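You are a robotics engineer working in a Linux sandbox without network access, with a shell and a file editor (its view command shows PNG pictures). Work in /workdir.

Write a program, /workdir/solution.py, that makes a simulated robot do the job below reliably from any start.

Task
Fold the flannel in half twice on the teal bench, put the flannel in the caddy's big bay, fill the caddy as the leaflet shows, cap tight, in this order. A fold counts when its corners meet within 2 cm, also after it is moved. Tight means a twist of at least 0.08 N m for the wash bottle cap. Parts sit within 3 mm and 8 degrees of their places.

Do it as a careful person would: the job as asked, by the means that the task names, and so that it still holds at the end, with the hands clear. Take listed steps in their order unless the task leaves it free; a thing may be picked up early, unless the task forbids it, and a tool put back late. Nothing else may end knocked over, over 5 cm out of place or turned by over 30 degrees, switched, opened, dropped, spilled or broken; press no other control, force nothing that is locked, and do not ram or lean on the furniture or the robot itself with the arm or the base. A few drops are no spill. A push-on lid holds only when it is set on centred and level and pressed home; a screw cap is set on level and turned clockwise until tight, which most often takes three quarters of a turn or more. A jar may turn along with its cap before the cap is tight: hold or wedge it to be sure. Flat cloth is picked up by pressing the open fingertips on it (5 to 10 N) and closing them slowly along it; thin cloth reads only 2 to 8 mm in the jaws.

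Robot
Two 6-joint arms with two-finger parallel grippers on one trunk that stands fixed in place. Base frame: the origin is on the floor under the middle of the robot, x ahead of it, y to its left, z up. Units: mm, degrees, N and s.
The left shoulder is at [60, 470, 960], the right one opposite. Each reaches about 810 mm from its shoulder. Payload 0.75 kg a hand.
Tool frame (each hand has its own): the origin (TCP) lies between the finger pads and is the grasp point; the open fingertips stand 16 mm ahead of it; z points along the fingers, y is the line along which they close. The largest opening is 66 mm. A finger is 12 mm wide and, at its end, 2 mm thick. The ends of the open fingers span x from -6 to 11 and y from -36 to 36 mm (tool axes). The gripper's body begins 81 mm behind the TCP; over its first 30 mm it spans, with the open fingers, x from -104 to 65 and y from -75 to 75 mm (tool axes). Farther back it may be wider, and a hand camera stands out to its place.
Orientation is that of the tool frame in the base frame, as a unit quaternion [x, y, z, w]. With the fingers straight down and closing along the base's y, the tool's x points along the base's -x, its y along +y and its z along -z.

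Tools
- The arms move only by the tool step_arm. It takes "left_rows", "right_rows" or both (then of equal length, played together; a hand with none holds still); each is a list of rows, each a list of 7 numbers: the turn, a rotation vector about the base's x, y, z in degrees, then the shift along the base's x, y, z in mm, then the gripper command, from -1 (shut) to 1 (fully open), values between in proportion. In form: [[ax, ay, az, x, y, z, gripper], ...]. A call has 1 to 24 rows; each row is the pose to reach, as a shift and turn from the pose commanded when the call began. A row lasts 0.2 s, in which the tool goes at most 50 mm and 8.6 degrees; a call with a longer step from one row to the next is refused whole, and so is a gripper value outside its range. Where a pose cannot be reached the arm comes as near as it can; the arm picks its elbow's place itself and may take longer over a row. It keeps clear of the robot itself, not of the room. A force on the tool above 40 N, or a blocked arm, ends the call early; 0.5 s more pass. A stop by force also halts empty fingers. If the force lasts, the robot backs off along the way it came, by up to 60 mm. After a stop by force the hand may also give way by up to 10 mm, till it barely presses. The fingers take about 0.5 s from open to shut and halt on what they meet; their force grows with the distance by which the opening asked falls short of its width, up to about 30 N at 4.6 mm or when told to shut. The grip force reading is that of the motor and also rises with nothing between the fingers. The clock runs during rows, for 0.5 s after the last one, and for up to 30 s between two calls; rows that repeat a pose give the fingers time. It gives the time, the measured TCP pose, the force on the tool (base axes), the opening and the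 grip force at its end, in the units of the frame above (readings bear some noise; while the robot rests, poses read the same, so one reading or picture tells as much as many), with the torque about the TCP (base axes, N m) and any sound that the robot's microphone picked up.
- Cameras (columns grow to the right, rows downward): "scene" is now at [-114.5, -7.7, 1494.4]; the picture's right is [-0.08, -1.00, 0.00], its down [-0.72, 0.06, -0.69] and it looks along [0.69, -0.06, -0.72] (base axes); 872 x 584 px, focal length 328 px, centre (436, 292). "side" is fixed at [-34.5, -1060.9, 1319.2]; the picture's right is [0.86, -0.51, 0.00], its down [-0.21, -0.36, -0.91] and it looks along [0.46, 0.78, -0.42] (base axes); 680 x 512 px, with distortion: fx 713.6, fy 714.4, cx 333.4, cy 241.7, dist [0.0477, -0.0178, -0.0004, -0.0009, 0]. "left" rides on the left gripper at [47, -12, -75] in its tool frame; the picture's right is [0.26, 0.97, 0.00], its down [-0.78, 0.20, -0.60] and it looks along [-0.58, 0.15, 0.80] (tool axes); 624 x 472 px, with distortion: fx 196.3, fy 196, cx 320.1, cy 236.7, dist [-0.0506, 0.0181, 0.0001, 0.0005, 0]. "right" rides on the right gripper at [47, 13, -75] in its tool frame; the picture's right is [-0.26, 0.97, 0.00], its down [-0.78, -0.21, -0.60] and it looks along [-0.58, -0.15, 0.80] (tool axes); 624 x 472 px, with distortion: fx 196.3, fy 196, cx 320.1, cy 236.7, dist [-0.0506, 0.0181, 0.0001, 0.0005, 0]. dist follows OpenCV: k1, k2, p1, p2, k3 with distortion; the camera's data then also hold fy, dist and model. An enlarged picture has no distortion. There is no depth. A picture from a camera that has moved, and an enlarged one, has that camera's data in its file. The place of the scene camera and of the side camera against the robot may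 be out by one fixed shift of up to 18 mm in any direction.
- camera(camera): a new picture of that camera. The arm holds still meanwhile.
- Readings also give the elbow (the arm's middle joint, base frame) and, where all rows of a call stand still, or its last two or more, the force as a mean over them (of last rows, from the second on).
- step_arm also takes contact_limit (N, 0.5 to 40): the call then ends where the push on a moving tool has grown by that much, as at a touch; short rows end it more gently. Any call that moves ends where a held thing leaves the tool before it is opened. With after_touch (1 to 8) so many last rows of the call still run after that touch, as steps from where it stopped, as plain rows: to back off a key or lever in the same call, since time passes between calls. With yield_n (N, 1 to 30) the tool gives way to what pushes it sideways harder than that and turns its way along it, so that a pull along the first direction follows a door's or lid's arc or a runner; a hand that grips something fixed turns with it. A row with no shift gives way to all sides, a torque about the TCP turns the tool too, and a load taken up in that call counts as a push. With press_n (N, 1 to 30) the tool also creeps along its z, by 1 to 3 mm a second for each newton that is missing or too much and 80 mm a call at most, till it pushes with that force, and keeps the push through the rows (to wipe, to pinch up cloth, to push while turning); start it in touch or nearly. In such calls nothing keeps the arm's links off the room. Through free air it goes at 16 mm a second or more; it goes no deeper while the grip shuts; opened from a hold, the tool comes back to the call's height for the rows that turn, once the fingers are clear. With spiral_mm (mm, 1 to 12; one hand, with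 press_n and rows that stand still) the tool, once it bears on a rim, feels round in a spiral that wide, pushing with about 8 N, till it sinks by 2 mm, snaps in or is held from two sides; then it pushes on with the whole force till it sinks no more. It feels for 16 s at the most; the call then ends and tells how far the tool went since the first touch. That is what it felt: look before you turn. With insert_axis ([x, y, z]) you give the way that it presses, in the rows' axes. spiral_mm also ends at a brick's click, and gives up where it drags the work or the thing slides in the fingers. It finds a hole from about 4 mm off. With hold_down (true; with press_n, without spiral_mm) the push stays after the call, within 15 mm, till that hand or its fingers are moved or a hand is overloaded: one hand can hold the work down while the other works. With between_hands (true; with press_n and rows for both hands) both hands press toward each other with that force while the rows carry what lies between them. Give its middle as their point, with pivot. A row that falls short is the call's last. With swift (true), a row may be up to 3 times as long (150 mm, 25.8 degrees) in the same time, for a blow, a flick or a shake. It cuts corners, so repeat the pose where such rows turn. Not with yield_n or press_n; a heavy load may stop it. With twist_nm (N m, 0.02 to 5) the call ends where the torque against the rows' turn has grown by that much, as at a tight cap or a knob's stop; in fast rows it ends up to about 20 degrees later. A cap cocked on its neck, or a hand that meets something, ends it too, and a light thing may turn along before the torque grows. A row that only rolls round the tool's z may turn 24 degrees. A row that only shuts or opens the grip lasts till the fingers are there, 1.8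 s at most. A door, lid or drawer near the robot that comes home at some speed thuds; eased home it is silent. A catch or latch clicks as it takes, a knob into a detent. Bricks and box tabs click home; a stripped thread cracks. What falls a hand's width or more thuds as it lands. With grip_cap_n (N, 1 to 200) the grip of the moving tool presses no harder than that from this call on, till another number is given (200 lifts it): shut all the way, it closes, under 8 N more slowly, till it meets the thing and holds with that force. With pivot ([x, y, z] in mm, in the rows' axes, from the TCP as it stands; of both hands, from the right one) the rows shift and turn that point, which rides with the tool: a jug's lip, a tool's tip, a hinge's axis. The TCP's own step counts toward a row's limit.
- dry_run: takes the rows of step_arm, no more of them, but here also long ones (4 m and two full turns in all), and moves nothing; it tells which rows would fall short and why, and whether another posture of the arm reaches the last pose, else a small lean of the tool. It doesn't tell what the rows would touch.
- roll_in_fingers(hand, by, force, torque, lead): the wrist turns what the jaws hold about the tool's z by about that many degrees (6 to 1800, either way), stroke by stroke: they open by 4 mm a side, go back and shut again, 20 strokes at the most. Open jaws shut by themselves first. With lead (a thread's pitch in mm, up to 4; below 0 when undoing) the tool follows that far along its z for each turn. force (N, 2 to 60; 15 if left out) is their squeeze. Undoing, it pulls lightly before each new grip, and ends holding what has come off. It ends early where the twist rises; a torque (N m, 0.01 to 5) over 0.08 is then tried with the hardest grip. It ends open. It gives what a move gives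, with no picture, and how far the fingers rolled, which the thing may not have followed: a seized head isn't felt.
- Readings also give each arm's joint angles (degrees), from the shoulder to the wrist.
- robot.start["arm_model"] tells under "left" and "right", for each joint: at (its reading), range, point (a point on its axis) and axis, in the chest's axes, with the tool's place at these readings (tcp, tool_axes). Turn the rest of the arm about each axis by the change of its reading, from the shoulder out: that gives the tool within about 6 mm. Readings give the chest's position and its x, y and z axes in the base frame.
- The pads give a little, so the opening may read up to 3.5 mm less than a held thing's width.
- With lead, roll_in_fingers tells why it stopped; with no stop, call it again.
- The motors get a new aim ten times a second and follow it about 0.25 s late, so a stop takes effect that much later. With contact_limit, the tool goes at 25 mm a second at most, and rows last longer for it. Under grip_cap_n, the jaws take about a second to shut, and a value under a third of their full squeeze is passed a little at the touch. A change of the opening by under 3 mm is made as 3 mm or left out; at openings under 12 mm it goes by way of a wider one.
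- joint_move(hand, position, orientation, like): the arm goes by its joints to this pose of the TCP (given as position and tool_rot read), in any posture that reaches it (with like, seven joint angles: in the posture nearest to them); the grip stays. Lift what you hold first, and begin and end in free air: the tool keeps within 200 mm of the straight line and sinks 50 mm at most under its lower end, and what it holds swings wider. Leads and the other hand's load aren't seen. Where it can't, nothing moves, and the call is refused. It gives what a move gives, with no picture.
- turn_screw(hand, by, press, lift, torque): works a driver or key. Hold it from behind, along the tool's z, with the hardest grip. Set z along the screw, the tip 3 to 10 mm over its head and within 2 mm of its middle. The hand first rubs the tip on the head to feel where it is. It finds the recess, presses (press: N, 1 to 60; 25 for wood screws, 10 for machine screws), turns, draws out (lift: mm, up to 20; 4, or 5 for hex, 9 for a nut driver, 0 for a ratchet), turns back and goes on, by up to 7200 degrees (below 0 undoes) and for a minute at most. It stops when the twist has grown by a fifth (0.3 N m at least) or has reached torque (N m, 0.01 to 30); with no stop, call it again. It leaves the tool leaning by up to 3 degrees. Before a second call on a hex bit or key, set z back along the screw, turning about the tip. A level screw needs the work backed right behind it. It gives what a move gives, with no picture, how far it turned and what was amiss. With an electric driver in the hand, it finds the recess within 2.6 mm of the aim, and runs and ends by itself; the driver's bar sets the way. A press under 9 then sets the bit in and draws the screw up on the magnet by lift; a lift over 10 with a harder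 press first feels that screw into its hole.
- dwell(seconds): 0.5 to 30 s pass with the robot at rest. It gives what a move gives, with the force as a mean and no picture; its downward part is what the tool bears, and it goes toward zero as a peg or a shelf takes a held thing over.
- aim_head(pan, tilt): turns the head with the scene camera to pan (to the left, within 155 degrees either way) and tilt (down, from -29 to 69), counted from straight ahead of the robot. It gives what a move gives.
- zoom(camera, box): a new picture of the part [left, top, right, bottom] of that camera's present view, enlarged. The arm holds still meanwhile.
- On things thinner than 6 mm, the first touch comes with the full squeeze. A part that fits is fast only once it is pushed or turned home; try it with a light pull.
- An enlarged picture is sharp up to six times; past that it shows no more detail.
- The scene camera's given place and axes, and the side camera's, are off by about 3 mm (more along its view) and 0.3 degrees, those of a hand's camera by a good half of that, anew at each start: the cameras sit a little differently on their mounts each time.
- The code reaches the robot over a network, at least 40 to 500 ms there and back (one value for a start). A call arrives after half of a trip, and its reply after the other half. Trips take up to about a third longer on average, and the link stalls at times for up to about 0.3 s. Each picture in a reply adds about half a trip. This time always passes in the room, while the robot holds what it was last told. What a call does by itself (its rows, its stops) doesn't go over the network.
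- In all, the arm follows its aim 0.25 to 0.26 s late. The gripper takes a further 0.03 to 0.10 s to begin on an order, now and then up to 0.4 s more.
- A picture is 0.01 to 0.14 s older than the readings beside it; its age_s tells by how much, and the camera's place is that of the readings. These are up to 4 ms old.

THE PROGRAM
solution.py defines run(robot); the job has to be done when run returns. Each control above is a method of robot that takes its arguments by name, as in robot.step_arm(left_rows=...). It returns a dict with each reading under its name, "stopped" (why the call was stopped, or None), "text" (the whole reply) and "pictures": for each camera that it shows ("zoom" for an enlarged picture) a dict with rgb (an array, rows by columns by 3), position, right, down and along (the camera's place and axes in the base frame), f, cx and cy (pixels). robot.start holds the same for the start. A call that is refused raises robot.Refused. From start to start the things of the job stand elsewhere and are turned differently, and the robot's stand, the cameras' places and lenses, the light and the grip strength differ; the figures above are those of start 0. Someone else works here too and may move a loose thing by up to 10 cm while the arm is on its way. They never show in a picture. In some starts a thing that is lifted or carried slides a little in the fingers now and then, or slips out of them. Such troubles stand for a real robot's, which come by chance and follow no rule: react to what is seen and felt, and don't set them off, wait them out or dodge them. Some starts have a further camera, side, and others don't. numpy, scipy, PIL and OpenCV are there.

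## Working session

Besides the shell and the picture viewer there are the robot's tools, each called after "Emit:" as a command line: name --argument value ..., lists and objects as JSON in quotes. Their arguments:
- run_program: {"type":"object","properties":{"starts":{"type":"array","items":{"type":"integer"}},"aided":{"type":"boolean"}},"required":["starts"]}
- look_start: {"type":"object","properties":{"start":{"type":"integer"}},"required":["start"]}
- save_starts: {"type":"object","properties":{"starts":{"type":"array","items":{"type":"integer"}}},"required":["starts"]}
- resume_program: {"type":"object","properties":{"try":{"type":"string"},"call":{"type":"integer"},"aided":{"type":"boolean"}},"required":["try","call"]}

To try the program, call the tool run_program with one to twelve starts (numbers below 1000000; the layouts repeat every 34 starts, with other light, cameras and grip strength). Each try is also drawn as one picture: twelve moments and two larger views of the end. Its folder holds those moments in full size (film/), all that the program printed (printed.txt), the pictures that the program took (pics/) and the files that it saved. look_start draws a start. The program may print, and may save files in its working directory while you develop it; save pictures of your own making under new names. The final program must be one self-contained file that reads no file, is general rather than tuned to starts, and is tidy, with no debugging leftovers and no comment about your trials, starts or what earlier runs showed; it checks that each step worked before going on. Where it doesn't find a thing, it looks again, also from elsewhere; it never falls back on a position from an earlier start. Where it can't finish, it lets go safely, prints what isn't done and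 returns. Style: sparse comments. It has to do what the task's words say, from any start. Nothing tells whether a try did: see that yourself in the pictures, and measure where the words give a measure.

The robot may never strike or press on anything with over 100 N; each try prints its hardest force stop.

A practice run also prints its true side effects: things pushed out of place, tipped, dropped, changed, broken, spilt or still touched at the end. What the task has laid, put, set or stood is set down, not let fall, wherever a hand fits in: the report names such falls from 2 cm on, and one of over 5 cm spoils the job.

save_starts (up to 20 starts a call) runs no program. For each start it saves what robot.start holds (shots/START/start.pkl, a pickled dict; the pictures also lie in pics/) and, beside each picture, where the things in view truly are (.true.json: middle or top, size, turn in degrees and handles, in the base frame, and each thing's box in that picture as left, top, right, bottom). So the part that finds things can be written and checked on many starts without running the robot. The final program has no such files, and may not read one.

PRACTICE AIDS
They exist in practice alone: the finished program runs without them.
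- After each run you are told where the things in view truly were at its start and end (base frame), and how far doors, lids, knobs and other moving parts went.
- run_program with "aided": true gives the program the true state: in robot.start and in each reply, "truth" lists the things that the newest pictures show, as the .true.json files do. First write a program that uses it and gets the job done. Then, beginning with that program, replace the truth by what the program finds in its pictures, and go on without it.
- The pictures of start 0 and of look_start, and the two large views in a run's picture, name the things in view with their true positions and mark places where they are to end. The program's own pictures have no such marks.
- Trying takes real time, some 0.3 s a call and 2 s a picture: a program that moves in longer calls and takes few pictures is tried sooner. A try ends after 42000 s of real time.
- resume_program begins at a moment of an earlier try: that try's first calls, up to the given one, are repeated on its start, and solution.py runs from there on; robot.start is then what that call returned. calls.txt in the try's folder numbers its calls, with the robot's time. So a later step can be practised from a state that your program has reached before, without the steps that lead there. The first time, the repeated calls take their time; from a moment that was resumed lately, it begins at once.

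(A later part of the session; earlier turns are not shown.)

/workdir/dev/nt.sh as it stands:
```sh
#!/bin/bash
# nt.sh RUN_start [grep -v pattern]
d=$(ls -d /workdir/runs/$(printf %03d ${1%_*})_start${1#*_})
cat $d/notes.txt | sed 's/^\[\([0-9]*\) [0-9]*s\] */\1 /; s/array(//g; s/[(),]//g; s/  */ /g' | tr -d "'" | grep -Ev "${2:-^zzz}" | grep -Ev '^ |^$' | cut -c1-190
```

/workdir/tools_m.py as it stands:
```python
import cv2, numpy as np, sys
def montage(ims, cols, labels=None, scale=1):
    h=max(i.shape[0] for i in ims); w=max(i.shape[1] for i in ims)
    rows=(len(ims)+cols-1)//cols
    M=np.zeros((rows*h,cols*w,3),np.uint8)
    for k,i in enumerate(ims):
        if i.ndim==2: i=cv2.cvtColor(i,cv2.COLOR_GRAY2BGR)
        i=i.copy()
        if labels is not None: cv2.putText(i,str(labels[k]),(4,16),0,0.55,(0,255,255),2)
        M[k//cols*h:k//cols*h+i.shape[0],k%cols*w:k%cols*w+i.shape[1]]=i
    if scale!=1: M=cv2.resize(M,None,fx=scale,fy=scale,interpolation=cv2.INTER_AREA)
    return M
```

View /workdir/tmp/a.png

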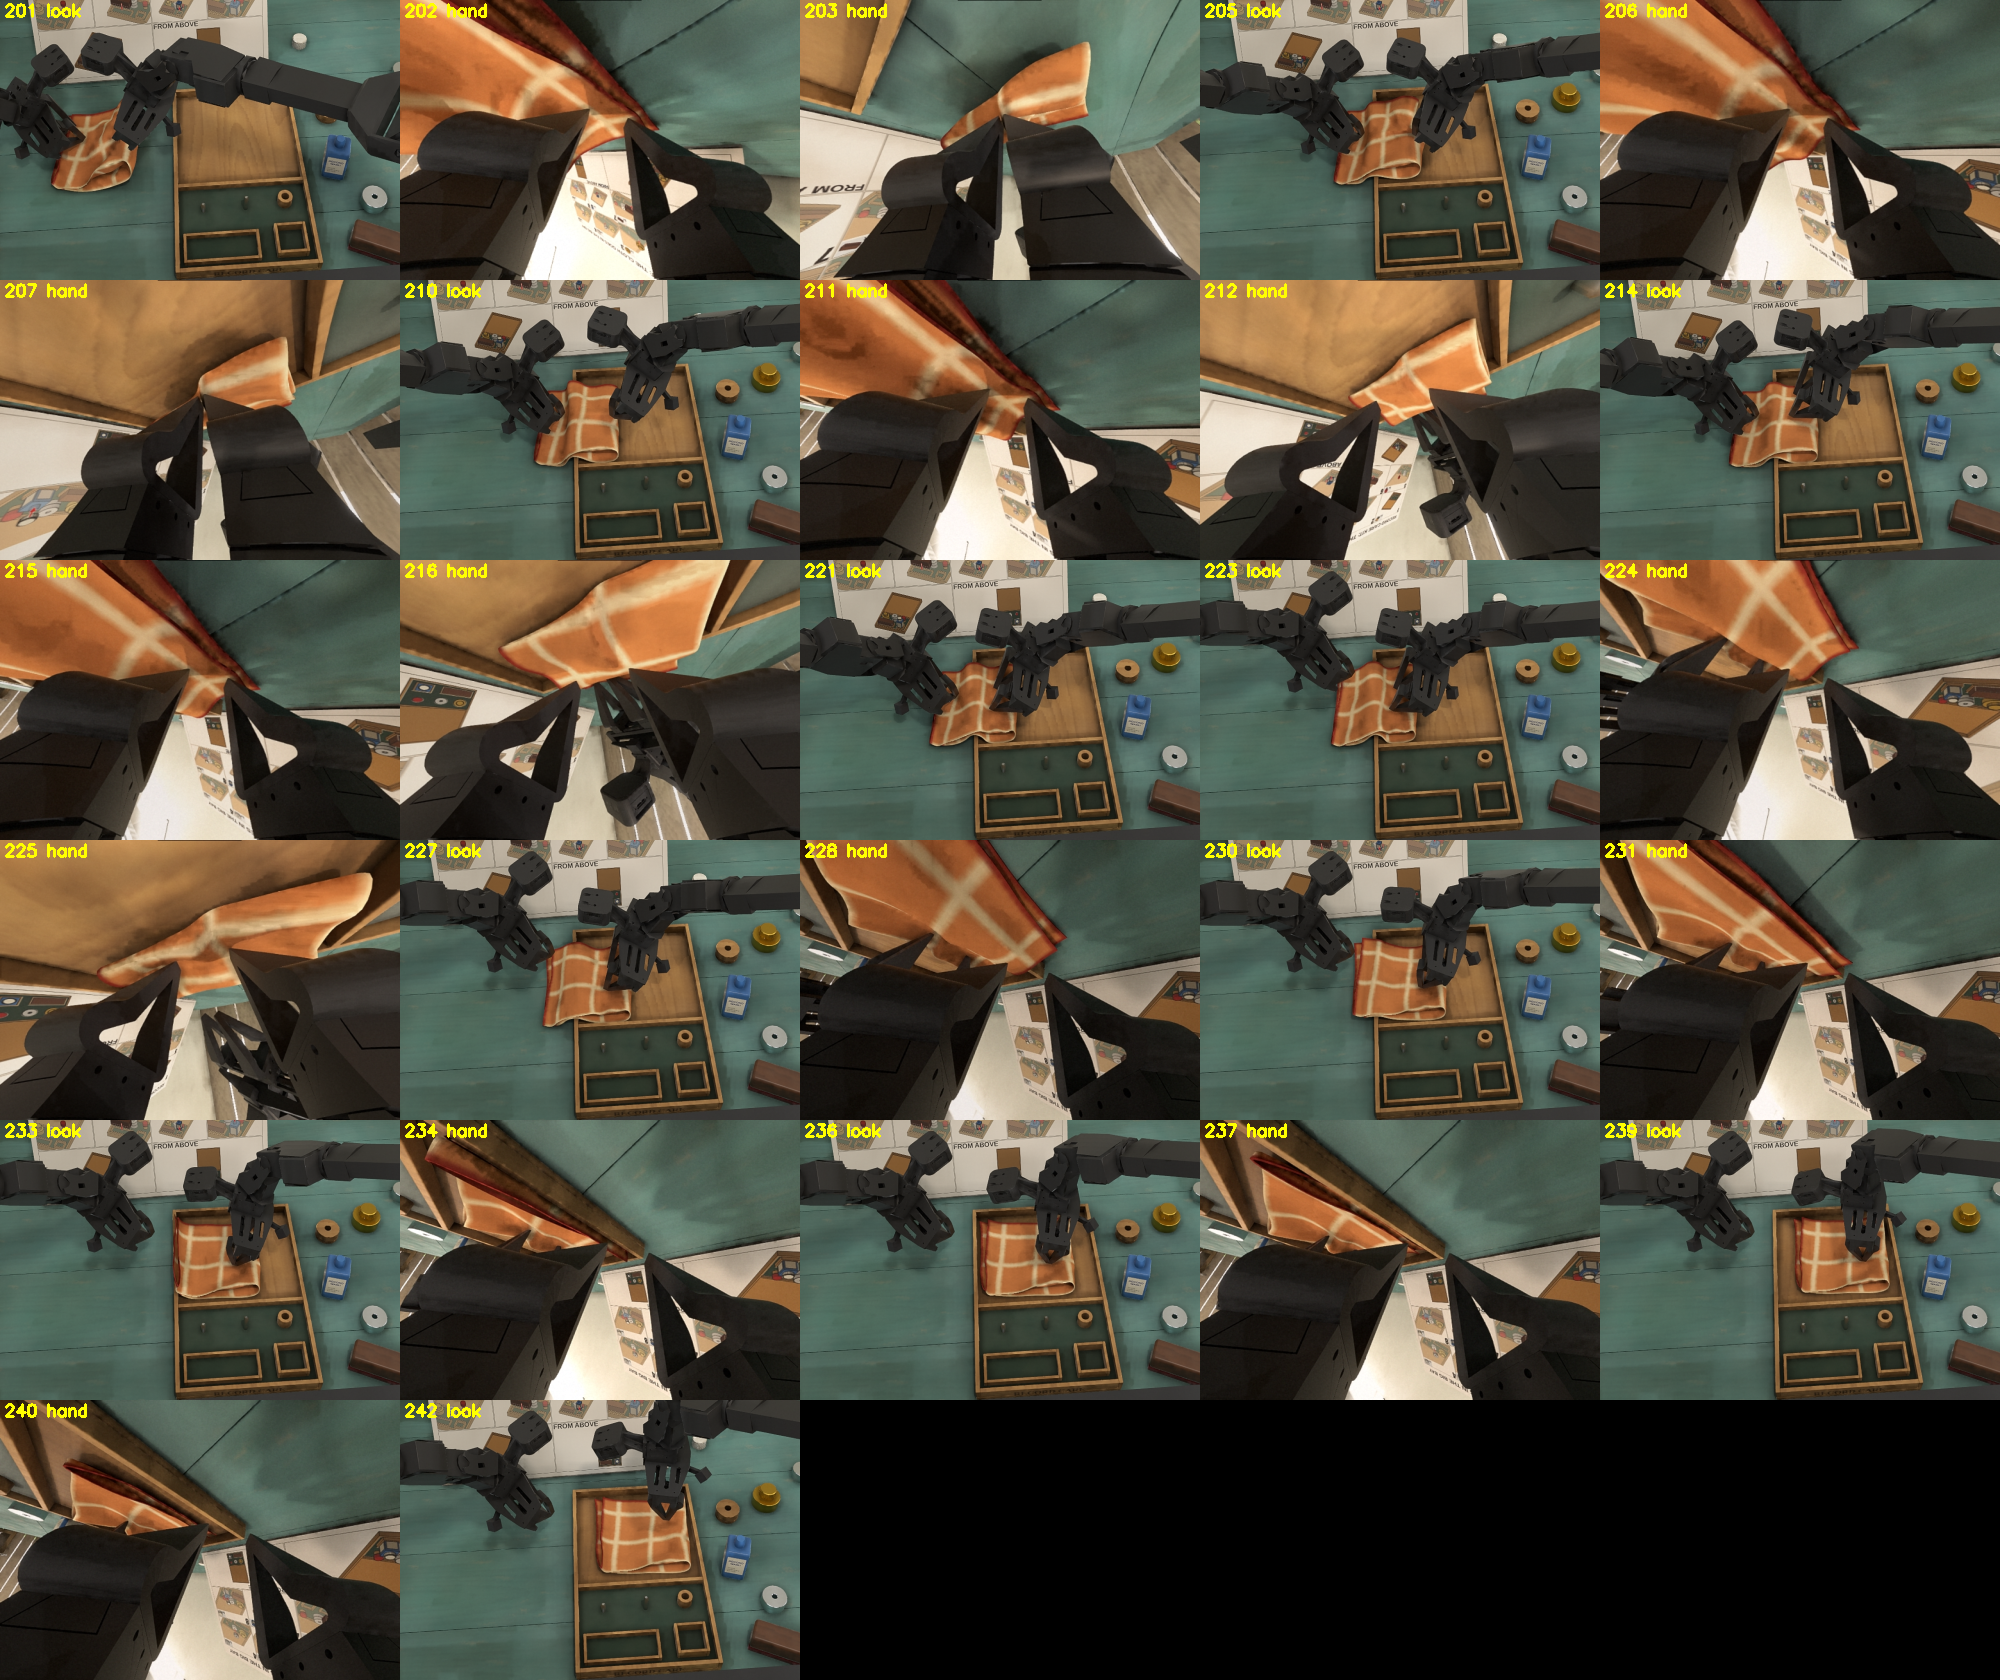

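```bash
cd /workdir; dev/nt.sh 58_7 'settle|follow' | awk '$1>=191 && $1<=220' | cut -c1-150; cat > dev/x.py <<'E'
from lib import *
for run,lo,hi in (('058_start7',192,216),('061_start7',193,241)):
    log=pickle.load(open(f'/workdir/runs/{run}/log.pkl','rb'))
    for n,name,kw,r in log:
        if lo<=n<=hi and name=='step_arm':
            print(n,len(kw.get('left_rows',[])),len(kw.get('right_rows',[])),'L',np.round(r['left_position']),np.round(r['left_wrist_force']),'R',np.round(r['right_position']),np.round(r['right_wrist_force']),r['right_width'])
E
cd dev; python x.py
```

```text
191 packet 0.49799395 [[-72.0 299.0] [-93.0 159.0] [59.0 136.0] [65.0 286.0]] [160.47 151.64] -6.21 70.87
191 TRUE packet [[522 207 3] [523 217 11] [522 208 13] [514 202 1]] top 23.00 AB 10 DC 9 max 20
191 CHECKPOINT beside
195 press [left 2.3 push 6.0 f 3.2 [-4.2 2.3] right 2.5 push 6.0 f 3.1 [-6.4 -7.6]]
196 press [left 2.1 push 8.8 f 3.6 [-5.3 2.8] right 1.3 push 8.9 f 2.2 [2.3 3.1]]
197 press [left 2.1 push 11.2 f 4.1 [-3.7 2. ] right 0.9 push 12.7 f 3.5 [0.4 0.7]]
198 press [left 1.8 push 13.1 f 4.5 [-2.9 1.5] right 0.8 push 15.2 f 5.9 [-1.2 -3.5]]
199 press [left 1.8 push 14.6 f 4.7 [-2.3 0.8]]
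201 crease 2.90
207 press [right 10.4 push 5.0 f 1.6 [-4.3 -5.5]]
208 press [right 10.0 push 8.4 f 3.0 [-4.2 -4.3]]
209 press [right 9.9 push 10.4 f 2.9 [-5.1 -4. ]]
210 press [right 9.7 push 12.5 f 3.5 [-1.4 -1.2]]
211 press [right 9.4 push 14.0 f 4.7 [-4.7 -3.8]]
212 TRUE pressed [[523 84 2] [522 93 6] [522 84 7] [515 80 1]] top 38.00 AB 9 DC 9 max 16
220 packet 0.52211523 [[-73.0 55.0] [-60.0 -81.0] [95.0 -75.0] [78.0 73.0]] [160.31 154.36] 4.46 61.02
220 TRUE packet [[529 -1 11] [527 -1 19] [531 -16 20] [521 -4 9]] top 30.00 AB 9 DC 16 max 19
220 CHECKPOINT stowed
192 16 0 L [465. 192. 806.] [0. 0. 2.] R [ 327. -449. 1042.] [5. 1. 1.] 46.1
193 0 24 L [465. 192. 806.] [0. 1. 2.] R [431.  83. 814.] [-1. -1.  2.] 42.0
194 6 6 L [466. 192. 774.] [-5.  2.  4.] R [434.  81. 778.] [-6. -8.  3.] 42.0
195 3 3 L [465. 192. 760.] [-4.  2.  7.] R [434.  83. 767.] [-6. -8.  6.] 41.8
196 1 1 L [465. 192. 760.] [-5.  3.  7.] R [434.  84. 766.] [2. 3. 5.] 41.8
197 1 1 L [466. 192. 760.] [-4.  2.  8.] R [434.  84. 766.] [0. 1. 6.] 41.8
198 1 1 L [466. 192. 759.] [-3.  2.  8.] R [434.  84. 766.] [-1. -4.  9.] 41.8
199 1 0 L [466. 192. 759.] [-2.  1.  8.] R [434.  84. 766.] [-0. -2.  8.] 41.8
200 0 4 L [466. 191. 759.] [-3.  1.  8.] R [431.  86. 766.] [0. 1. 9.] 8.3
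201 0 7 L [466. 191. 759.] [-3.  1.  9.] R [435. 101. 816.] [ -8. -12.   2.] 2.9
202 16 16 L [469.  58. 762.] [-3.  5. 11.] R [434. -36. 798.] [ 6.  8. -3.] 2.9
203 0 3 L [469.  58. 762.] [-3.  5. 11.] R [437. -42. 796.] [ 3.  3. -4.] 41.8
204 0 5 L [469.  58. 762.] [-3.  5. 11.] R [436. -42. 817.] [ 1.  0. -4.] 41.8
205 5 5 L [464.  66. 762.] [ 4. -5.  0.] R [447.  -7. 808.] [-6. -5.  2.] 41.8
206 0 3 L [463.  66. 762.] [ 3. -4.  1.] R [448.  -5. 790.] [-6. -5.  3.] 41.8
207 0 3 L [463.  66. 762.] [ 3. -4.  0.] R [447.  -6. 775.] [-4. -6.  5.] 41.8
208 0 1 L [463.  67. 762.] [ 4. -4.  1.] R [447.  -5. 774.] [-4. -4.  6.] 41.8
209 0 1 L [463.  67. 762.] [ 3. -4.  0.] R [447.  -5. 774.] [-5. -4.  6.] 42.0
210 0 1 L [463.  67. 762.] [ 4. -4.  0.] R [447.  -5. 774.] [-1. -1.  7.] 42.0
211 0 1 L [463.  67. 762.] [ 3. -4.  1.] R [447.  -5. 774.] [-5. -4.  8.] 41.8
213 5 0 L [468.  69. 813.] [ 3. -2. -5.] R [447.  -6. 773.] [-4. -3.  7.] 42.0
214 0 15 L [469.  70. 814.] [ 4. -3. -5.] R [ 459. -113.  769.] [-6. -2.  8.] 41.8
215 0 7 L [469.  70. 814.] [ 2. -2. -4.] R [ 465. -119.  817.] [ 2.  2. -3.] 41.8
216 6 0 L [470.  72. 910.] [ 0.  0. -4.] R [ 465. -119.  817.] [-1. -0. -4.] 41.8
193 16 0 L [465. 193. 805.] [-3.  1.  2.] R [ 327. -449. 1042.] [4. 0. 1.] 46.1
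194 0 24 L [465. 192. 805.] [-2.  1.  1.] R [431.  84. 816.] [0. 2. 1.] 42.0
195 6 6 L [466. 191. 774.] [-4.  3.  1.] R [436.  80. 778.] [ -8. -10.   3.] 42.0
196 3 3 L [465. 191. 760.] [-4.  2.  7.] R [435.  81. 766.] [-3. -6.  6.] 42.0
197 0 1 L [465. 191. 760.] [-4.  2.  8.] R [435.  81. 766.] [-2. -3.  6.] 42.0
198 0 1 L [465. 191. 760.] [-4.  1.  6.] R [436.  81. 765.] [-3. -5.  8.] 41.8
199 0 4 L [466. 190. 760.] [-4.  2.  5.] R [432.  84. 765.] [-4. -4.  7.] 2.9
200 0 6 L [466. 190. 760.] [-3.  1.  6.] R [436. 100. 814.] [ -8. -14.   1.] 2.4
204 16 16 L [467.  58. 762.] [-4.  6.  6.] R [437. -40. 795.] [ 7.  7. -5.] 2.6
208 0 3 L [467.  57. 762.] [-4.  5.  7.] R [437. -42. 795.] [ 6.  6. -3.] 41.5
209 0 5 L [467.  57. 762.] [-4.  4.  8.] R [436. -43. 816.] [ 0. -1. -4.] 41.5
213 5 5 L [466.  67. 763.] [ 4. -5. -4.] R [448.  -8. 808.] [-6. -5.  2.] 41.5
217 0 3 L [466.  67. 763.] [ 5. -4. -3.] R [448.  -6. 789.] [-5. -5.  2.] 41.5
218 0 3 L [466.  67. 763.] [ 4. -5. -3.] R [448.  -7. 774.] [-5. -4.  5.] 41.7
219 0 1 L [466.  67. 763.] [ 5. -4. -2.] R [448.  -6. 774.] [-5. -5.  6.] 41.5
220 0 1 L [466.  67. 763.] [ 4. -4. -2.] R [448.  -6. 774.] [-6. -5.  7.] 41.7
222 5 0 L [469.  70. 814.] [ 4. -4. -4.] R [448.  -6. 773.] [-1. -0.  6.] 41.7
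226 0 3 L [469.  70. 814.] [ 4. -3. -4.] R [448. -27. 773.] [-1.  1. -1.] 41.5
229 0 3 L [469.  70. 814.] [ 4. -4. -5.] R [451. -50. 772.] [-1.  1. -2.] 41.5
232 0 3 L [469.  70. 814.] [ 4. -2. -4.] R [454. -71. 771.] [-6. -5.  5.] 41.5
235 0 3 L [469.  70. 814.] [ 3. -3. -4.] R [457. -93. 770.] [-6. -4.  6.] 41.5
238 0 3 L [469.  70. 814.] [ 2. -2. -3.] R [ 460. -115.  769.] [-6. -5.  5.] 41.5
241 0 7 L [469.  70. 815.] [ 2. -2. -3.] R [ 464. -118.  816.] [ 1.  1. -4.] 41.5
```

```bash
cd /workdir && wc -l src/*.py && cat src/q_fold.py
```

```text
   239 src/a_geom.py
   322 src/b_arm.py
   224 src/c_fit.py
   181 src/d_shapes.py
    79 src/e_room.py
   109 src/f_flannel.py
   109 src/m_bench.py
   413 src/p_parts.py
   396 src/q_fold.py
    25 src/y_job.py
     3 src/z_main.py
  2100 total
# ---------------------------------------------------------------- folding

TURNED_OVER = pose(R=np.diag([-1.0, 1.0, -1.0]))
TURNED_ROUND = pose(R=np.diag([-1.0, -1.0, 1.0]))
# For so many layers: the jaws' opening, how far in from the left and right they pinch, their forward tilt, their push.
PINCHES = {1: (36, (26, 26), 1, 5), 2: (48, (16, 26), 3, 7)}


def tip_pose(arm, p, yaw=0.0, width=0.0, lean=10.0, dip=0.0):
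    """The hand turned to the other one, jaws along yaw, its nearer fingertip at p (z from the bench).
    It leans further, and then tips forward, as far as its reach demands."""
    side = np.sign(arm.shoulder[1])
    for total in np.arange(lean, 85):
        over = min(total, max(lean, 35))
        R = rot(np.cross(toward(yaw), UP) * (dip + total - over) * DEG) @ hand_pose(p, yaw - 90 * side, over)[:3, :3]
        T = pose(p + UP * (BENCH + 6 * np.sin(over * DEG)), R) @ pose((-4, side * width / 2, -TIP))
        if arm.stretch(T) < -8:
            break
    return T


def level_pose(arm, p, facing, lean=0.0):
    """The middle between the fingertips at p (z from the bench), leaning toward facing, and more if the reach demands."""
    for lean in np.arange(lean, 60, 0.5):
        T = hand_pose(p + UP * (BENCH + 6 * np.sin(lean * DEG)), facing, lean) @ pose((-4, 0, -TIP))
        if arm.stretch(T) < -10:
            break
    return T


def above(p, height):
    return np.asarray(p) * (1, 1, 0) + height * UP


class Folding(Parts):
    """Folds the flannel with both hands, always from its near edge to its far one, in a lane beside the caddy."""

    def __init__(self, robot):
        super().__init__(robot)
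        self.pattern = self.hold = None

    @property
    def lane(self):
        """The near edge before a fold, the far edge after it, and the right edge."""
        x, y = self.caddy[:2, 3]
        return max(292, x - 155), max(450, x - 10), y + 143

    def flannel(self, height):
        """With the hands out of the way: a view of the flannel on the bench, and its outline."""
        self.park_both()
        low, high = self.caddy[:3, 3] + vec(-240, 60, 0), self.caddy[:3, 3] + vec(260, 700, 0)
        view = self.scene(box_corners(low, high))
        view.hide(apply(self.caddy, box_corners((-165, -103, 0), (165, 103, RIM))), 2)
        view.hide(apply(self.leaflet, PAGE * (1, 1, 0.94) + 18 * UP), 0)
        points = flannel_points(view, low, high, height)
        if len(points) < 8000:
            raise Trouble("the flannel was not found")
        outline = Outline(points)
        note('outline', outline.corners[:, :2].round().tolist(), 2 * outline.half[:2], outline.yaw); cloth_note(self, view, 'flannel', seen=outline.corners)  #dev
        return view, outline

    # Hands on the cloth

    def poses(self, points, yaw=0.0, share=25.0, **shape):
        """Poses for the hands at these points. Close together they lean apart, the right one by share at least."""
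        poses = {arm: tip_pose(arm, p, yaw, **shape) for arm, p in points.items()}
        if len(points) == 2 and norm(points[self.left] - points[self.right]) < 200:
            poses[self.right] = tip_pose(self.right, points[self.right], yaw, lean=share, **shape)
            lean = np.degrees(np.arcsin(poses[self.right][:3, 2] @ toward(yaw + 90)))
            poses[self.left] = tip_pose(self.left, points[self.left], yaw, lean=max(64 - lean, 20), **shape)
        return poses

    def move(self, stops, speed, yaw=0.0, trim=False, arms=None, **shape):
        poses = [self.poses(points, yaw, **shape) for points in stops]
        go({arm: [P[arm] for P in poses] for arm in arms or stops[0]}, speed=speed, width=shape.get("width"), trim=trim)

    def hover(self, points, yaw=0.0, **shape):
        for arm, T in self.poses(points, yaw, **shape).items():
            self.travel(T, arm=arm, width=shape.get("width", 0))

    def press(self, arms, drop, force, tries=5):
        """Lowers the hands by drop and presses down with about this force, until they are raised again."""
        free = {arm: np.clip(arm.value("wrist_force")[2], 1.5, 6) for arm in arms}
        more = dict.fromkeys(arms, force)
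        for lower in [drop] + [0] * (tries - 1):
            for arm in more:
                arm.push += more[arm]
            if lower:
                go({arm: [shifted(arm.aim, -UP * lower)] for arm in more}, speed=30)
            else:
                play({arm: ([arm.holding(arm.goal)], arm.grip) for arm in more})
            short = {arm: force + free[arm] - arm.value("wrist_force")[2] for arm in more}
            note('  press', [(a.side, '%.1f push %.1f f %.1f' % (tip_height(a), a.push, force - short[a]), a.value('wrist_force')[:2]) for a in more])  #dev
            more = {arm: max(min(short[arm], force), (580 / norm((arm.aim[:3, 3] - arm.shoulder)[:2])) ** 2)
                    for arm in more if short[arm] > force / 5}
            if not more:
                break

    def tow(self, arm, spot, shift, height):
        """Pulls the flannel along by a spot near its leading edge, under the shut fingertips."""
        T = hand_pose(above(spot, BENCH + height + 2), heading(shift), 20) @ pose((-4, 0, -TIP))
        self.travel(shifted(T, 40 * UP), arm=arm, width=0)
        arm.go(shifted(T, 10 * UP), speed=80)
        self.press([arm], 10 + height, 8)
        arm.go(shifted(arm.aim, shift), speed=40)
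        note('  towed', shift, arm.value('wrist_force'), tip_height(arm))  #dev
        arm.go(shifted(arm.aim, 50 * UP), speed=80)

    def slide(self, outline, end, spots):
        """Drags the folded flannel to this pose under the shut fingertips, set on these spots of it."""
        def least(T):
            return apply(T, SQUARE * outline.half).min(0) * vec(1, 1, 0)

        change = gap(end, outline.T)
        bound = np.minimum(least(outline.T), least(end))
        path = [nudged(outline.T, change * s) for s in np.linspace(0, 1, int(norm(change * vec(1, 1, 0, 0, 0, 190)) / 25) + 2)]
        path = [shifted(T, np.maximum(bound - least(T), 0)) for T in path]

        def at(T, height):
            return {arm: above(apply(T, spot), height) for arm, spot in spots.items()}

        self.hover(at(path[0], 40))
        self.move([at(path[0], 12)], 80)
        self.press(spots, 11, 5)
        self.move([at(T, 1) for T in path[1:]], 70)
        note('  slid', [(a.side, a.value('wrist_force')) for a in spots])  #dev
        self.move([at(path[-1], 50)], 80)

    def pat(self, spots, yaw):
        """Presses the corners at these spots flat, first a little way in from their sides."""
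        for inset in (13, 4):
            def at(height):
                return {arm: above(p - np.sign(arm.shoulder[1]) * inset * toward(yaw + 90), height) for arm, p in spots.items()}

            self.move([at(32)], 80, yaw, width=12)
            self.move([at(22)], 60, yaw, True, width=12)
            self.press(spots, 22, 6, 1)
            self.move([at(32)], 80, yaw, width=12)

    def corner(self, arm, guess, ahead, inward, layers, inset=14):
        view = arm.look(widened(guess[None], 65))
        view.hide(apply(self.caddy, box_corners((-165, -103, 0), (165, 103, RIM))), 6)
        seen = corner_in(view, guess, ahead, inward, 1.5 * layers, inset)
        note('  corner', arm.side, seen if seen is None else (seen[:2], (seen - guess)[:2])); keep_view(view, what='corner', guess=guess, seen=seen)  #dev
        return seen

    def gather(self, arms):
        """Shuts the pressing fingers slowly. Returns False if a stop cut that short."""
        try:
            set_widths(arms, 0, int(arms[0].width / 13) + 1)
        except Stopped:
            return False
        return True

    def pinch(self, outline, layers):
        """Pinches up the near edge, with all its layers, by its two corners.
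        Returns False if it is no longer where the outline has it."""
        (width, insets, dip, force), yaw = PINCHES[layers], outline.yaw
        ahead, inward = toward(yaw), {self.left: toward(yaw - 90), self.right: toward(yaw + 90)}
        corners, inset, missing = dict(zip(self.hands, outline.corners)), dict(zip(self.hands, insets)), self.hands

        def at(height, forward=0.0):
            return {arm: above(corners[arm] + inset[arm] * inward[arm] + (forward - 5.5) * ahead, height) for arm in self.hands}

        def left_behind(arm):
            seen = self.corner(arm, corners[arm], ahead, inward[arm], layers)
            return seen is not None and (seen - corners[arm]) @ (ahead + inward[arm]) < 20

        self.hover(at(40), yaw, width=width, dip=dip)
        for attempt in range(4):
            for arm in missing:
                seen = self.corner(arm, corners[arm], ahead, inward[arm], layers, inset[arm])
                if not attempt and (seen is None or norm(seen - corners[arm]) > 16):
                    return False
                corners[arm] = corners[arm] if seen is None else seen
            self.move([at(7 + layers)], 60, yaw, True, missing, width=width, dip=dip)
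            self.press(missing, 7 + layers, force + attempt)
            note('  tips', [(a.side, apply(a.T, (4, -np.sign(a.shoulder[1]) * width / 2, TIP)) - at(BENCH)[a]) for a in missing])  #dev
            if self.gather(missing):
                note('  shut', self.left.width, self.right.width)  #dev
                self.move([at(35, width / 2 + 8)], 60, yaw)
                missing = [arm for arm in self.hands if arm.width < 1.1 * min(layers, 2) or layers > 1 and left_behind(arm)]
                note('  pinched', self.left.width, self.right.width, [a.side for a in missing])  #dev
                if not missing:
                    self.hold = norm(corners[self.left] - corners[self.right]) / 2 - vec(*insets)
                    return True
                self.move([at(4 + 2 * layers, width / 2 + 8)], 50, yaw)
            set_widths(missing, width, 2)
            self.move([at(40)], 60, yaw, False, missing, width=width, dip=dip)
        raise Trouble("the flannel could not be pinched up")

    def apart(self, middle, yaw=0.0):
        return {arm: middle + toward(yaw + 90) * out for arm, out in zip(self.hands, self.hold * (1, -1))}

    def unroll(self, points, yaw):
        """Opens the jaws forward from where the nearer fingers are, so that the pinched edge unrolls."""
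        widths = vec(12, 22, 34, 50)
        poses = [self.poses(points, yaw, width=width) for width in widths]
        play({arm: (arm.commands([P[arm] for P in poses]), arm.grip_for(widths)) for arm in self.hands})

    def far_corners(self, marks, layers):
        """The far corners of the part that lies on the bench, as the hands see them near these marks."""
        seen = [self.corner(arm, mark, toward(180), toward(way), layers) for arm, mark, way in zip(self.hands, marks, (-90, 90))]
        return np.array([mark if p is None else p for mark, p in zip(marks, seen)])

    def fold(self, outline, layers, turned, patch, ends, weights):
        """Lays the held edge on the far one, and anew while it misses. turned: the pose of the pattern on the turned
        part if all were exact; patch: the bounds of a piece that will lie flat; ends: its two ends, of these weights."""
        pattern, (_, far, edge) = self.pattern, self.lane
        track, low, bite = edge + outline.half[1] - 3, 7 + 4 * layers, 42 - 4 * layers
        self.move([self.apart(vec(far - back, track, height)) for back, height in ((190, 85), (232, 100))], 90)
        self.move([self.apart(vec(far - 130, track, 92))], 80)
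        marks = self.far_corners(above(apply(flat_pose(far - HALF, track) @ turned, ends), BENCH), layers)
        yaw, lying = heading(marks[0] - marks[1]) - 90, UP * (5 * layers)
        points = self.apart(above(marks.mean(0) - toward(yaw) * bite, low), yaw)
        for left in (3, 2, 1, 0):
            arc = [{arm: above(p - toward(yaw) * back, height) for arm, p in points.items()}
                   for back, height in ((45, 80), (17, 52), (4, 28), (0, low))]
            self.move(arc, 70, yaw)
            marks = self.far_corners(marks, layers)
            view = self.scene(widened(np.r_[marks, marks - (HALF, 0, 0)], 30))
            T, score = pattern.find(view, laid_on(ends, marks + lying, turned) @ turned, *patch)
            at = apply(T, ends)
            misses = (marks - at)[:, :2]
            cloth_note(self, view, 'over', marks=marks, ends=at, lines=apply(T, pattern.patch(*patch)))  #dev
            hinge = at.mean(0) - toward(yaw) * HALF
            ways = np.stack([np.tile(toward(yaw), (2, 1)), np.cross(UP, at - hinge)], -1)[:, :2]
            (slip, turn), *_ = np.linalg.lstsq((ways * weights[:, None, None]).reshape(4, 2), (misses * weights[:, None]).ravel(), rcond=None)
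            note('  over', score, at[:, :2].round(1).tolist(), misses.round(1).tolist(), slip, turn / DEG)  #dev
            if score < 0.45 or not left or (np.linalg.norm(ways @ (slip, turn), axis=1) * weights).max() < 3.5:
                break
            self.move([{arm: above(p - toward(yaw) * back, height) for arm, p in points.items()} for back, height in ((25, 50), (70, 88))], 80, yaw)
            points = {arm: p + toward(yaw) * slip + np.cross(UP, p - hinge) * turn for arm, p in points.items()}
        checkpoint(self, 'over%d' % layers)  #dev
        self.unroll(points, yaw)
        points = {arm: points[arm] + toward(yaw) * ((mark - points[arm]) @ toward(yaw) - 7) for arm, mark in zip(self.hands, marks)}
        self.move([points], 50, yaw, width=44, dip=8)
        self.press(self.hands, low - 2 * layers, 4, 2)
        self.move([{arm: above(p, 35) for arm, p in points.items()}], 80, yaw, width=44, dip=8)
        cloth_note(self, self.scene(widened(marks, 30)), 'unrolled')  #dev
        if layers == 2:
            self.rise(self.left, 70)
            self.left.go(shifted(self.left.aim, vec(0, 60, 20)))
        self.pat({arm: mark - 14 * toward(yaw) for arm, mark, weight in zip(self.hands, marks, weights) if weight == 1}, yaw)

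    def first_fold(self):
        """Takes the open flannel, towing it first if its near corners are cramped or out of reach, and folds it."""
        least = max(self.left.error[6] + 265, self.caddy[0, 3] - 195)
        for _ in range(7):
            view, outline = self.flannel(2)
            if not outline.measures(2 * HALF + 10, 2 * HALF + 6, 20):
                raise Trouble("the flannel does not lie open and flat")
            outline.complete()
            self.pattern = self.pattern or Pattern(view, outline)
            lack = least - outline.corners[:2, 0].min()
            beyond = norm((outline.corners[1] - self.right.shoulder)[:2]) - 685
            if lack > 0:
                spot = apply(outline.T, (125, np.clip(12 * outline.yaw, -50, 110), 0))
                self.tow(self.left, spot, toward(0) * (lack + 12), 0)
            elif beyond > 0:
                self.tow(self.left, apply(outline.T, (-30, -130, 0)), toward(-90) * (beyond + 15), 0)
            elif self.pinch(outline, 1):
                self.fold(outline, 1, TURNED_OVER, ((-85, -200), (-15, 200)), self.pattern.corners[:2], vec(1, 1))
                checkpoint(self, 'fold1')  #dev
                return
        raise Trouble("the flannel could not be taken by its corners")

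    def turn(self):
        near, _, edge = self.lane
        view, outline = self.flannel(5)
        self.slide(outline, flat_pose(near + HALF, edge + HALF / 2, -94), {self.left: vec(-52, 110, 0), self.right: vec(55, -130, 0)})
        checkpoint(self, 'turned')  #dev

    def second_fold(self):
        self.turn()
        for _ in range(3):
            view, outline = self.flannel(5)
            if self.pinch(outline, 2):
                break
        turned = flat_pose(0, HALF / 2, -90, 0) @ TURNED_OVER @ TURNED_ROUND
        self.fold(outline, 2, turned, ((15, -85), (200, -15)), np.array([self.pattern.middles[1], self.pattern.corners[2]]), vec(0.25, 1))
        checkpoint(self, 'fold2')  #dev

    # Into the bay

    @property
    def bay(self):
        return self.caddy @ pose(above(BAY, 0))

    def packet(self):
        """With the hands out of the way: the outline of the folded flannel, in the bay or beside it,
        and by how many quarter turns its loose corners, where the red hems meet, come to lie at the far left."""
        self.park_both()
        low, high = self.bay[:3, 3] + vec(-300, -115, 0), self.bay[:3, 3] + vec(135, 450, 0)
        view = self.scene(box_corners(low, high))
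        wood = np.median(view.pick(redness(view), view.project(apply(self.caddy, lattice((-160, -100, RIM), (160, -100, RIM), 4)))))
        points = flannel_points(view, low, high, 12, np.clip(wood + 0.1, 0.5, 0.66))
        if len(points) < 8000:
            raise Trouble("the flannel was not found")
        outline, red = Outline(points), view.pick(redness(view), view.project(points + 12 * UP))
        view.hide(np.r_[points[::40], points[::40] + 30 * UP], 8)
        self.follow_caddy(view)
        hems = apply(inv(outline.T), points[red >= np.percentile(red, 95)]).mean(0)
        note('packet', wood, apply(inv(self.bay), outline.corners)[:, :2].round().tolist(), 2 * outline.half[:2], outline.yaw, heading(hems)); cloth_note(self, view, 'packet', seen=outline.corners)  #dev
        return outline, round(wrap(45 - heading(hems)) / 90)

    def draw_in(self, start, end, lean=0.0):
        """Drags the packet within the bay under the right fingertips, which press on it at start."""
        shares = np.linspace(0, 1, int(norm(end - start) / 30) + 2)[1:]
        self.right.go(*(level_pose(self.right, above(start + (end - start) * s, 11), 78, lean * (1 - s)) for s in shares), speed=50)
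        self.right.go(shifted(self.right.aim, 45 * UP), speed=60)

    def centre(self, outline):
        """Draws the packet, which is mostly inside the bay, to its middle."""
        arm, middle = self.right, apply(inv(self.bay), outline.corners.mean(0))
        start = middle + vec(0, min(40 - middle[1], 0), 0)
        start, end = apply(self.bay, [start, start - middle])
        self.travel(level_pose(arm, above(start, 60), 78), width=30)
        arm.go(level_pose(arm, above(start, 25), 78), speed=80, trim=True)
        self.press([arm], 14, 6)
        self.draw_in(start, end)

    def beside_bay(self):
        """Where the packet waits to cross the wall: nearer to the robot if the reach demands it."""
        for x in range(-4, -45, -4):
            if max(norm((apply(self.bay, (x + dx, y, 0)) - arm.shoulder)[:2])
                   for arm, dx, y in ((self.left, 40, 130), (self.right, 0, 155))) < 715:
                break
        return self.bay @ pose((x, 221, 0))

    def cross_wall(self, outline):
        """The left hand presses the corners together and pushes, while the right one lifts the crease over the wall.
        Then the right one presses all layers inside the bay and draws the rest in."""
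        left, right = self.hands
        ahead, inward = toward(outline.yaw), toward(outline.yaw + 90)
        pin, crease = outline.corners[3] - 36 * ahead - 26 * inward, outline.corners[1:3].mean(0) + 9 * inward
        way = self.bay[:3, 1] * (128 - apply(inv(self.bay), pin)[1])
        facings = {left: left.bearing(pin + way) - 10, right: right.bearing(crease) + 10}

        def at(arm, p, height):
            return level_pose(arm, above(p, height), facings[arm], 38 if arm is left else 30)

        self.travel(at(left, pin, 50), arm=left, width=30)
        self.travel(at(right, crease, 50), arm=right, width=42)
        go({left: [at(left, pin, 16)], right: [at(right, crease, 15)]}, speed=60, trim=True)
        self.press(self.hands, 13, 6)
        if not self.gather([right]):
            return
        right.go(at(right, crease + 8 * inward, 30), at(right, crease + 20 * inward, 52), speed=50)
        note('  crease', right.width)  #dev
        if right.width < 1.2:
            return
        go({left: [at(left, pin + way * s, 3) for s in (0.55, 1)],
            right: [at(right, crease + way * s + slack * inward, height) for s, slack, height in ((0.55, 20, 52), (1, 12, 30))]}, speed=50)
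        right.set_width(42, 3)
        start = apply(self.bay, (apply(inv(self.bay), crease)[0] + 12, 70, 0))
        right.go(shifted(right.aim, 22 * UP), speed=60)
        go({left: [at(left, pin + way + 14 * inward, 3)], right: [level_pose(right, above(start, 45), 78, 37)]}, speed=50)
        right.go(level_pose(right, above(start, 25), 78, 37), speed=50, trim=True)
        self.press([right], 14, 5)
        cloth_note(self, self.scene(widened(outline.corners, 90)), 'pressed')  #dev
        left.go(shifted(left.aim, 50 * UP), speed=60)
        self.draw_in(start, apply(self.bay, (12, -53, 0)), 37)

    def stow(self):
        """Turns the packet's crease toward the caddy, and brings the packet over the wall into the bay."""
        for _ in range(10):
            (outline, quarters), beside = self.packet(), self.beside_bay()
            local, miss = apply(inv(self.bay), outline.points), gap(outline.T, beside)
            if (np.abs(local[:, :2]) < (92, 95)).mean(0).min() > 0.995:
                checkpoint(self, 'stowed')  #dev
                return
            try:
                if np.percentile(local[:, 1], 20) < 45:
                    self.centre(outline)
                elif quarters:
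                    spot = 62 * toward(30 if quarters > 0 else 100)
                    end = flat_pose(*outline.T[:2, 3], np.copysign(90, quarters))
                    self.slide(outline, end, {self.left: spot, self.right: -spot})
                elif np.abs(miss / vec(15, 10, 1, 1, 1, 8 * DEG)).max() > 1:
                    self.slide(outline, beside, {self.left: vec(30, 50, 0), self.right: vec(-45, -45, 0)})
                else:
                    checkpoint(self, 'beside')  #dev
                    self.cross_wall(outline)
            except Stopped as stop:
                note('STOPPED', stop)  #dev
            self.let_be()
        raise Trouble("the flannel could not be brought into the bay")

    def let_be(self):
        """Opens the hands that pinch the flannel, close over it, and raises them."""
        for arm in self.hands:
            if arm.width < 20 and arm.aim[2, 3] < BENCH + 130:
                arm.go(shifted(arm.aim, UP * min(BENCH + 42 - arm.aim[2, 3], 0)), speed=50)
                arm.set_width(46, 2)
            self.rise(arm, 80)
```

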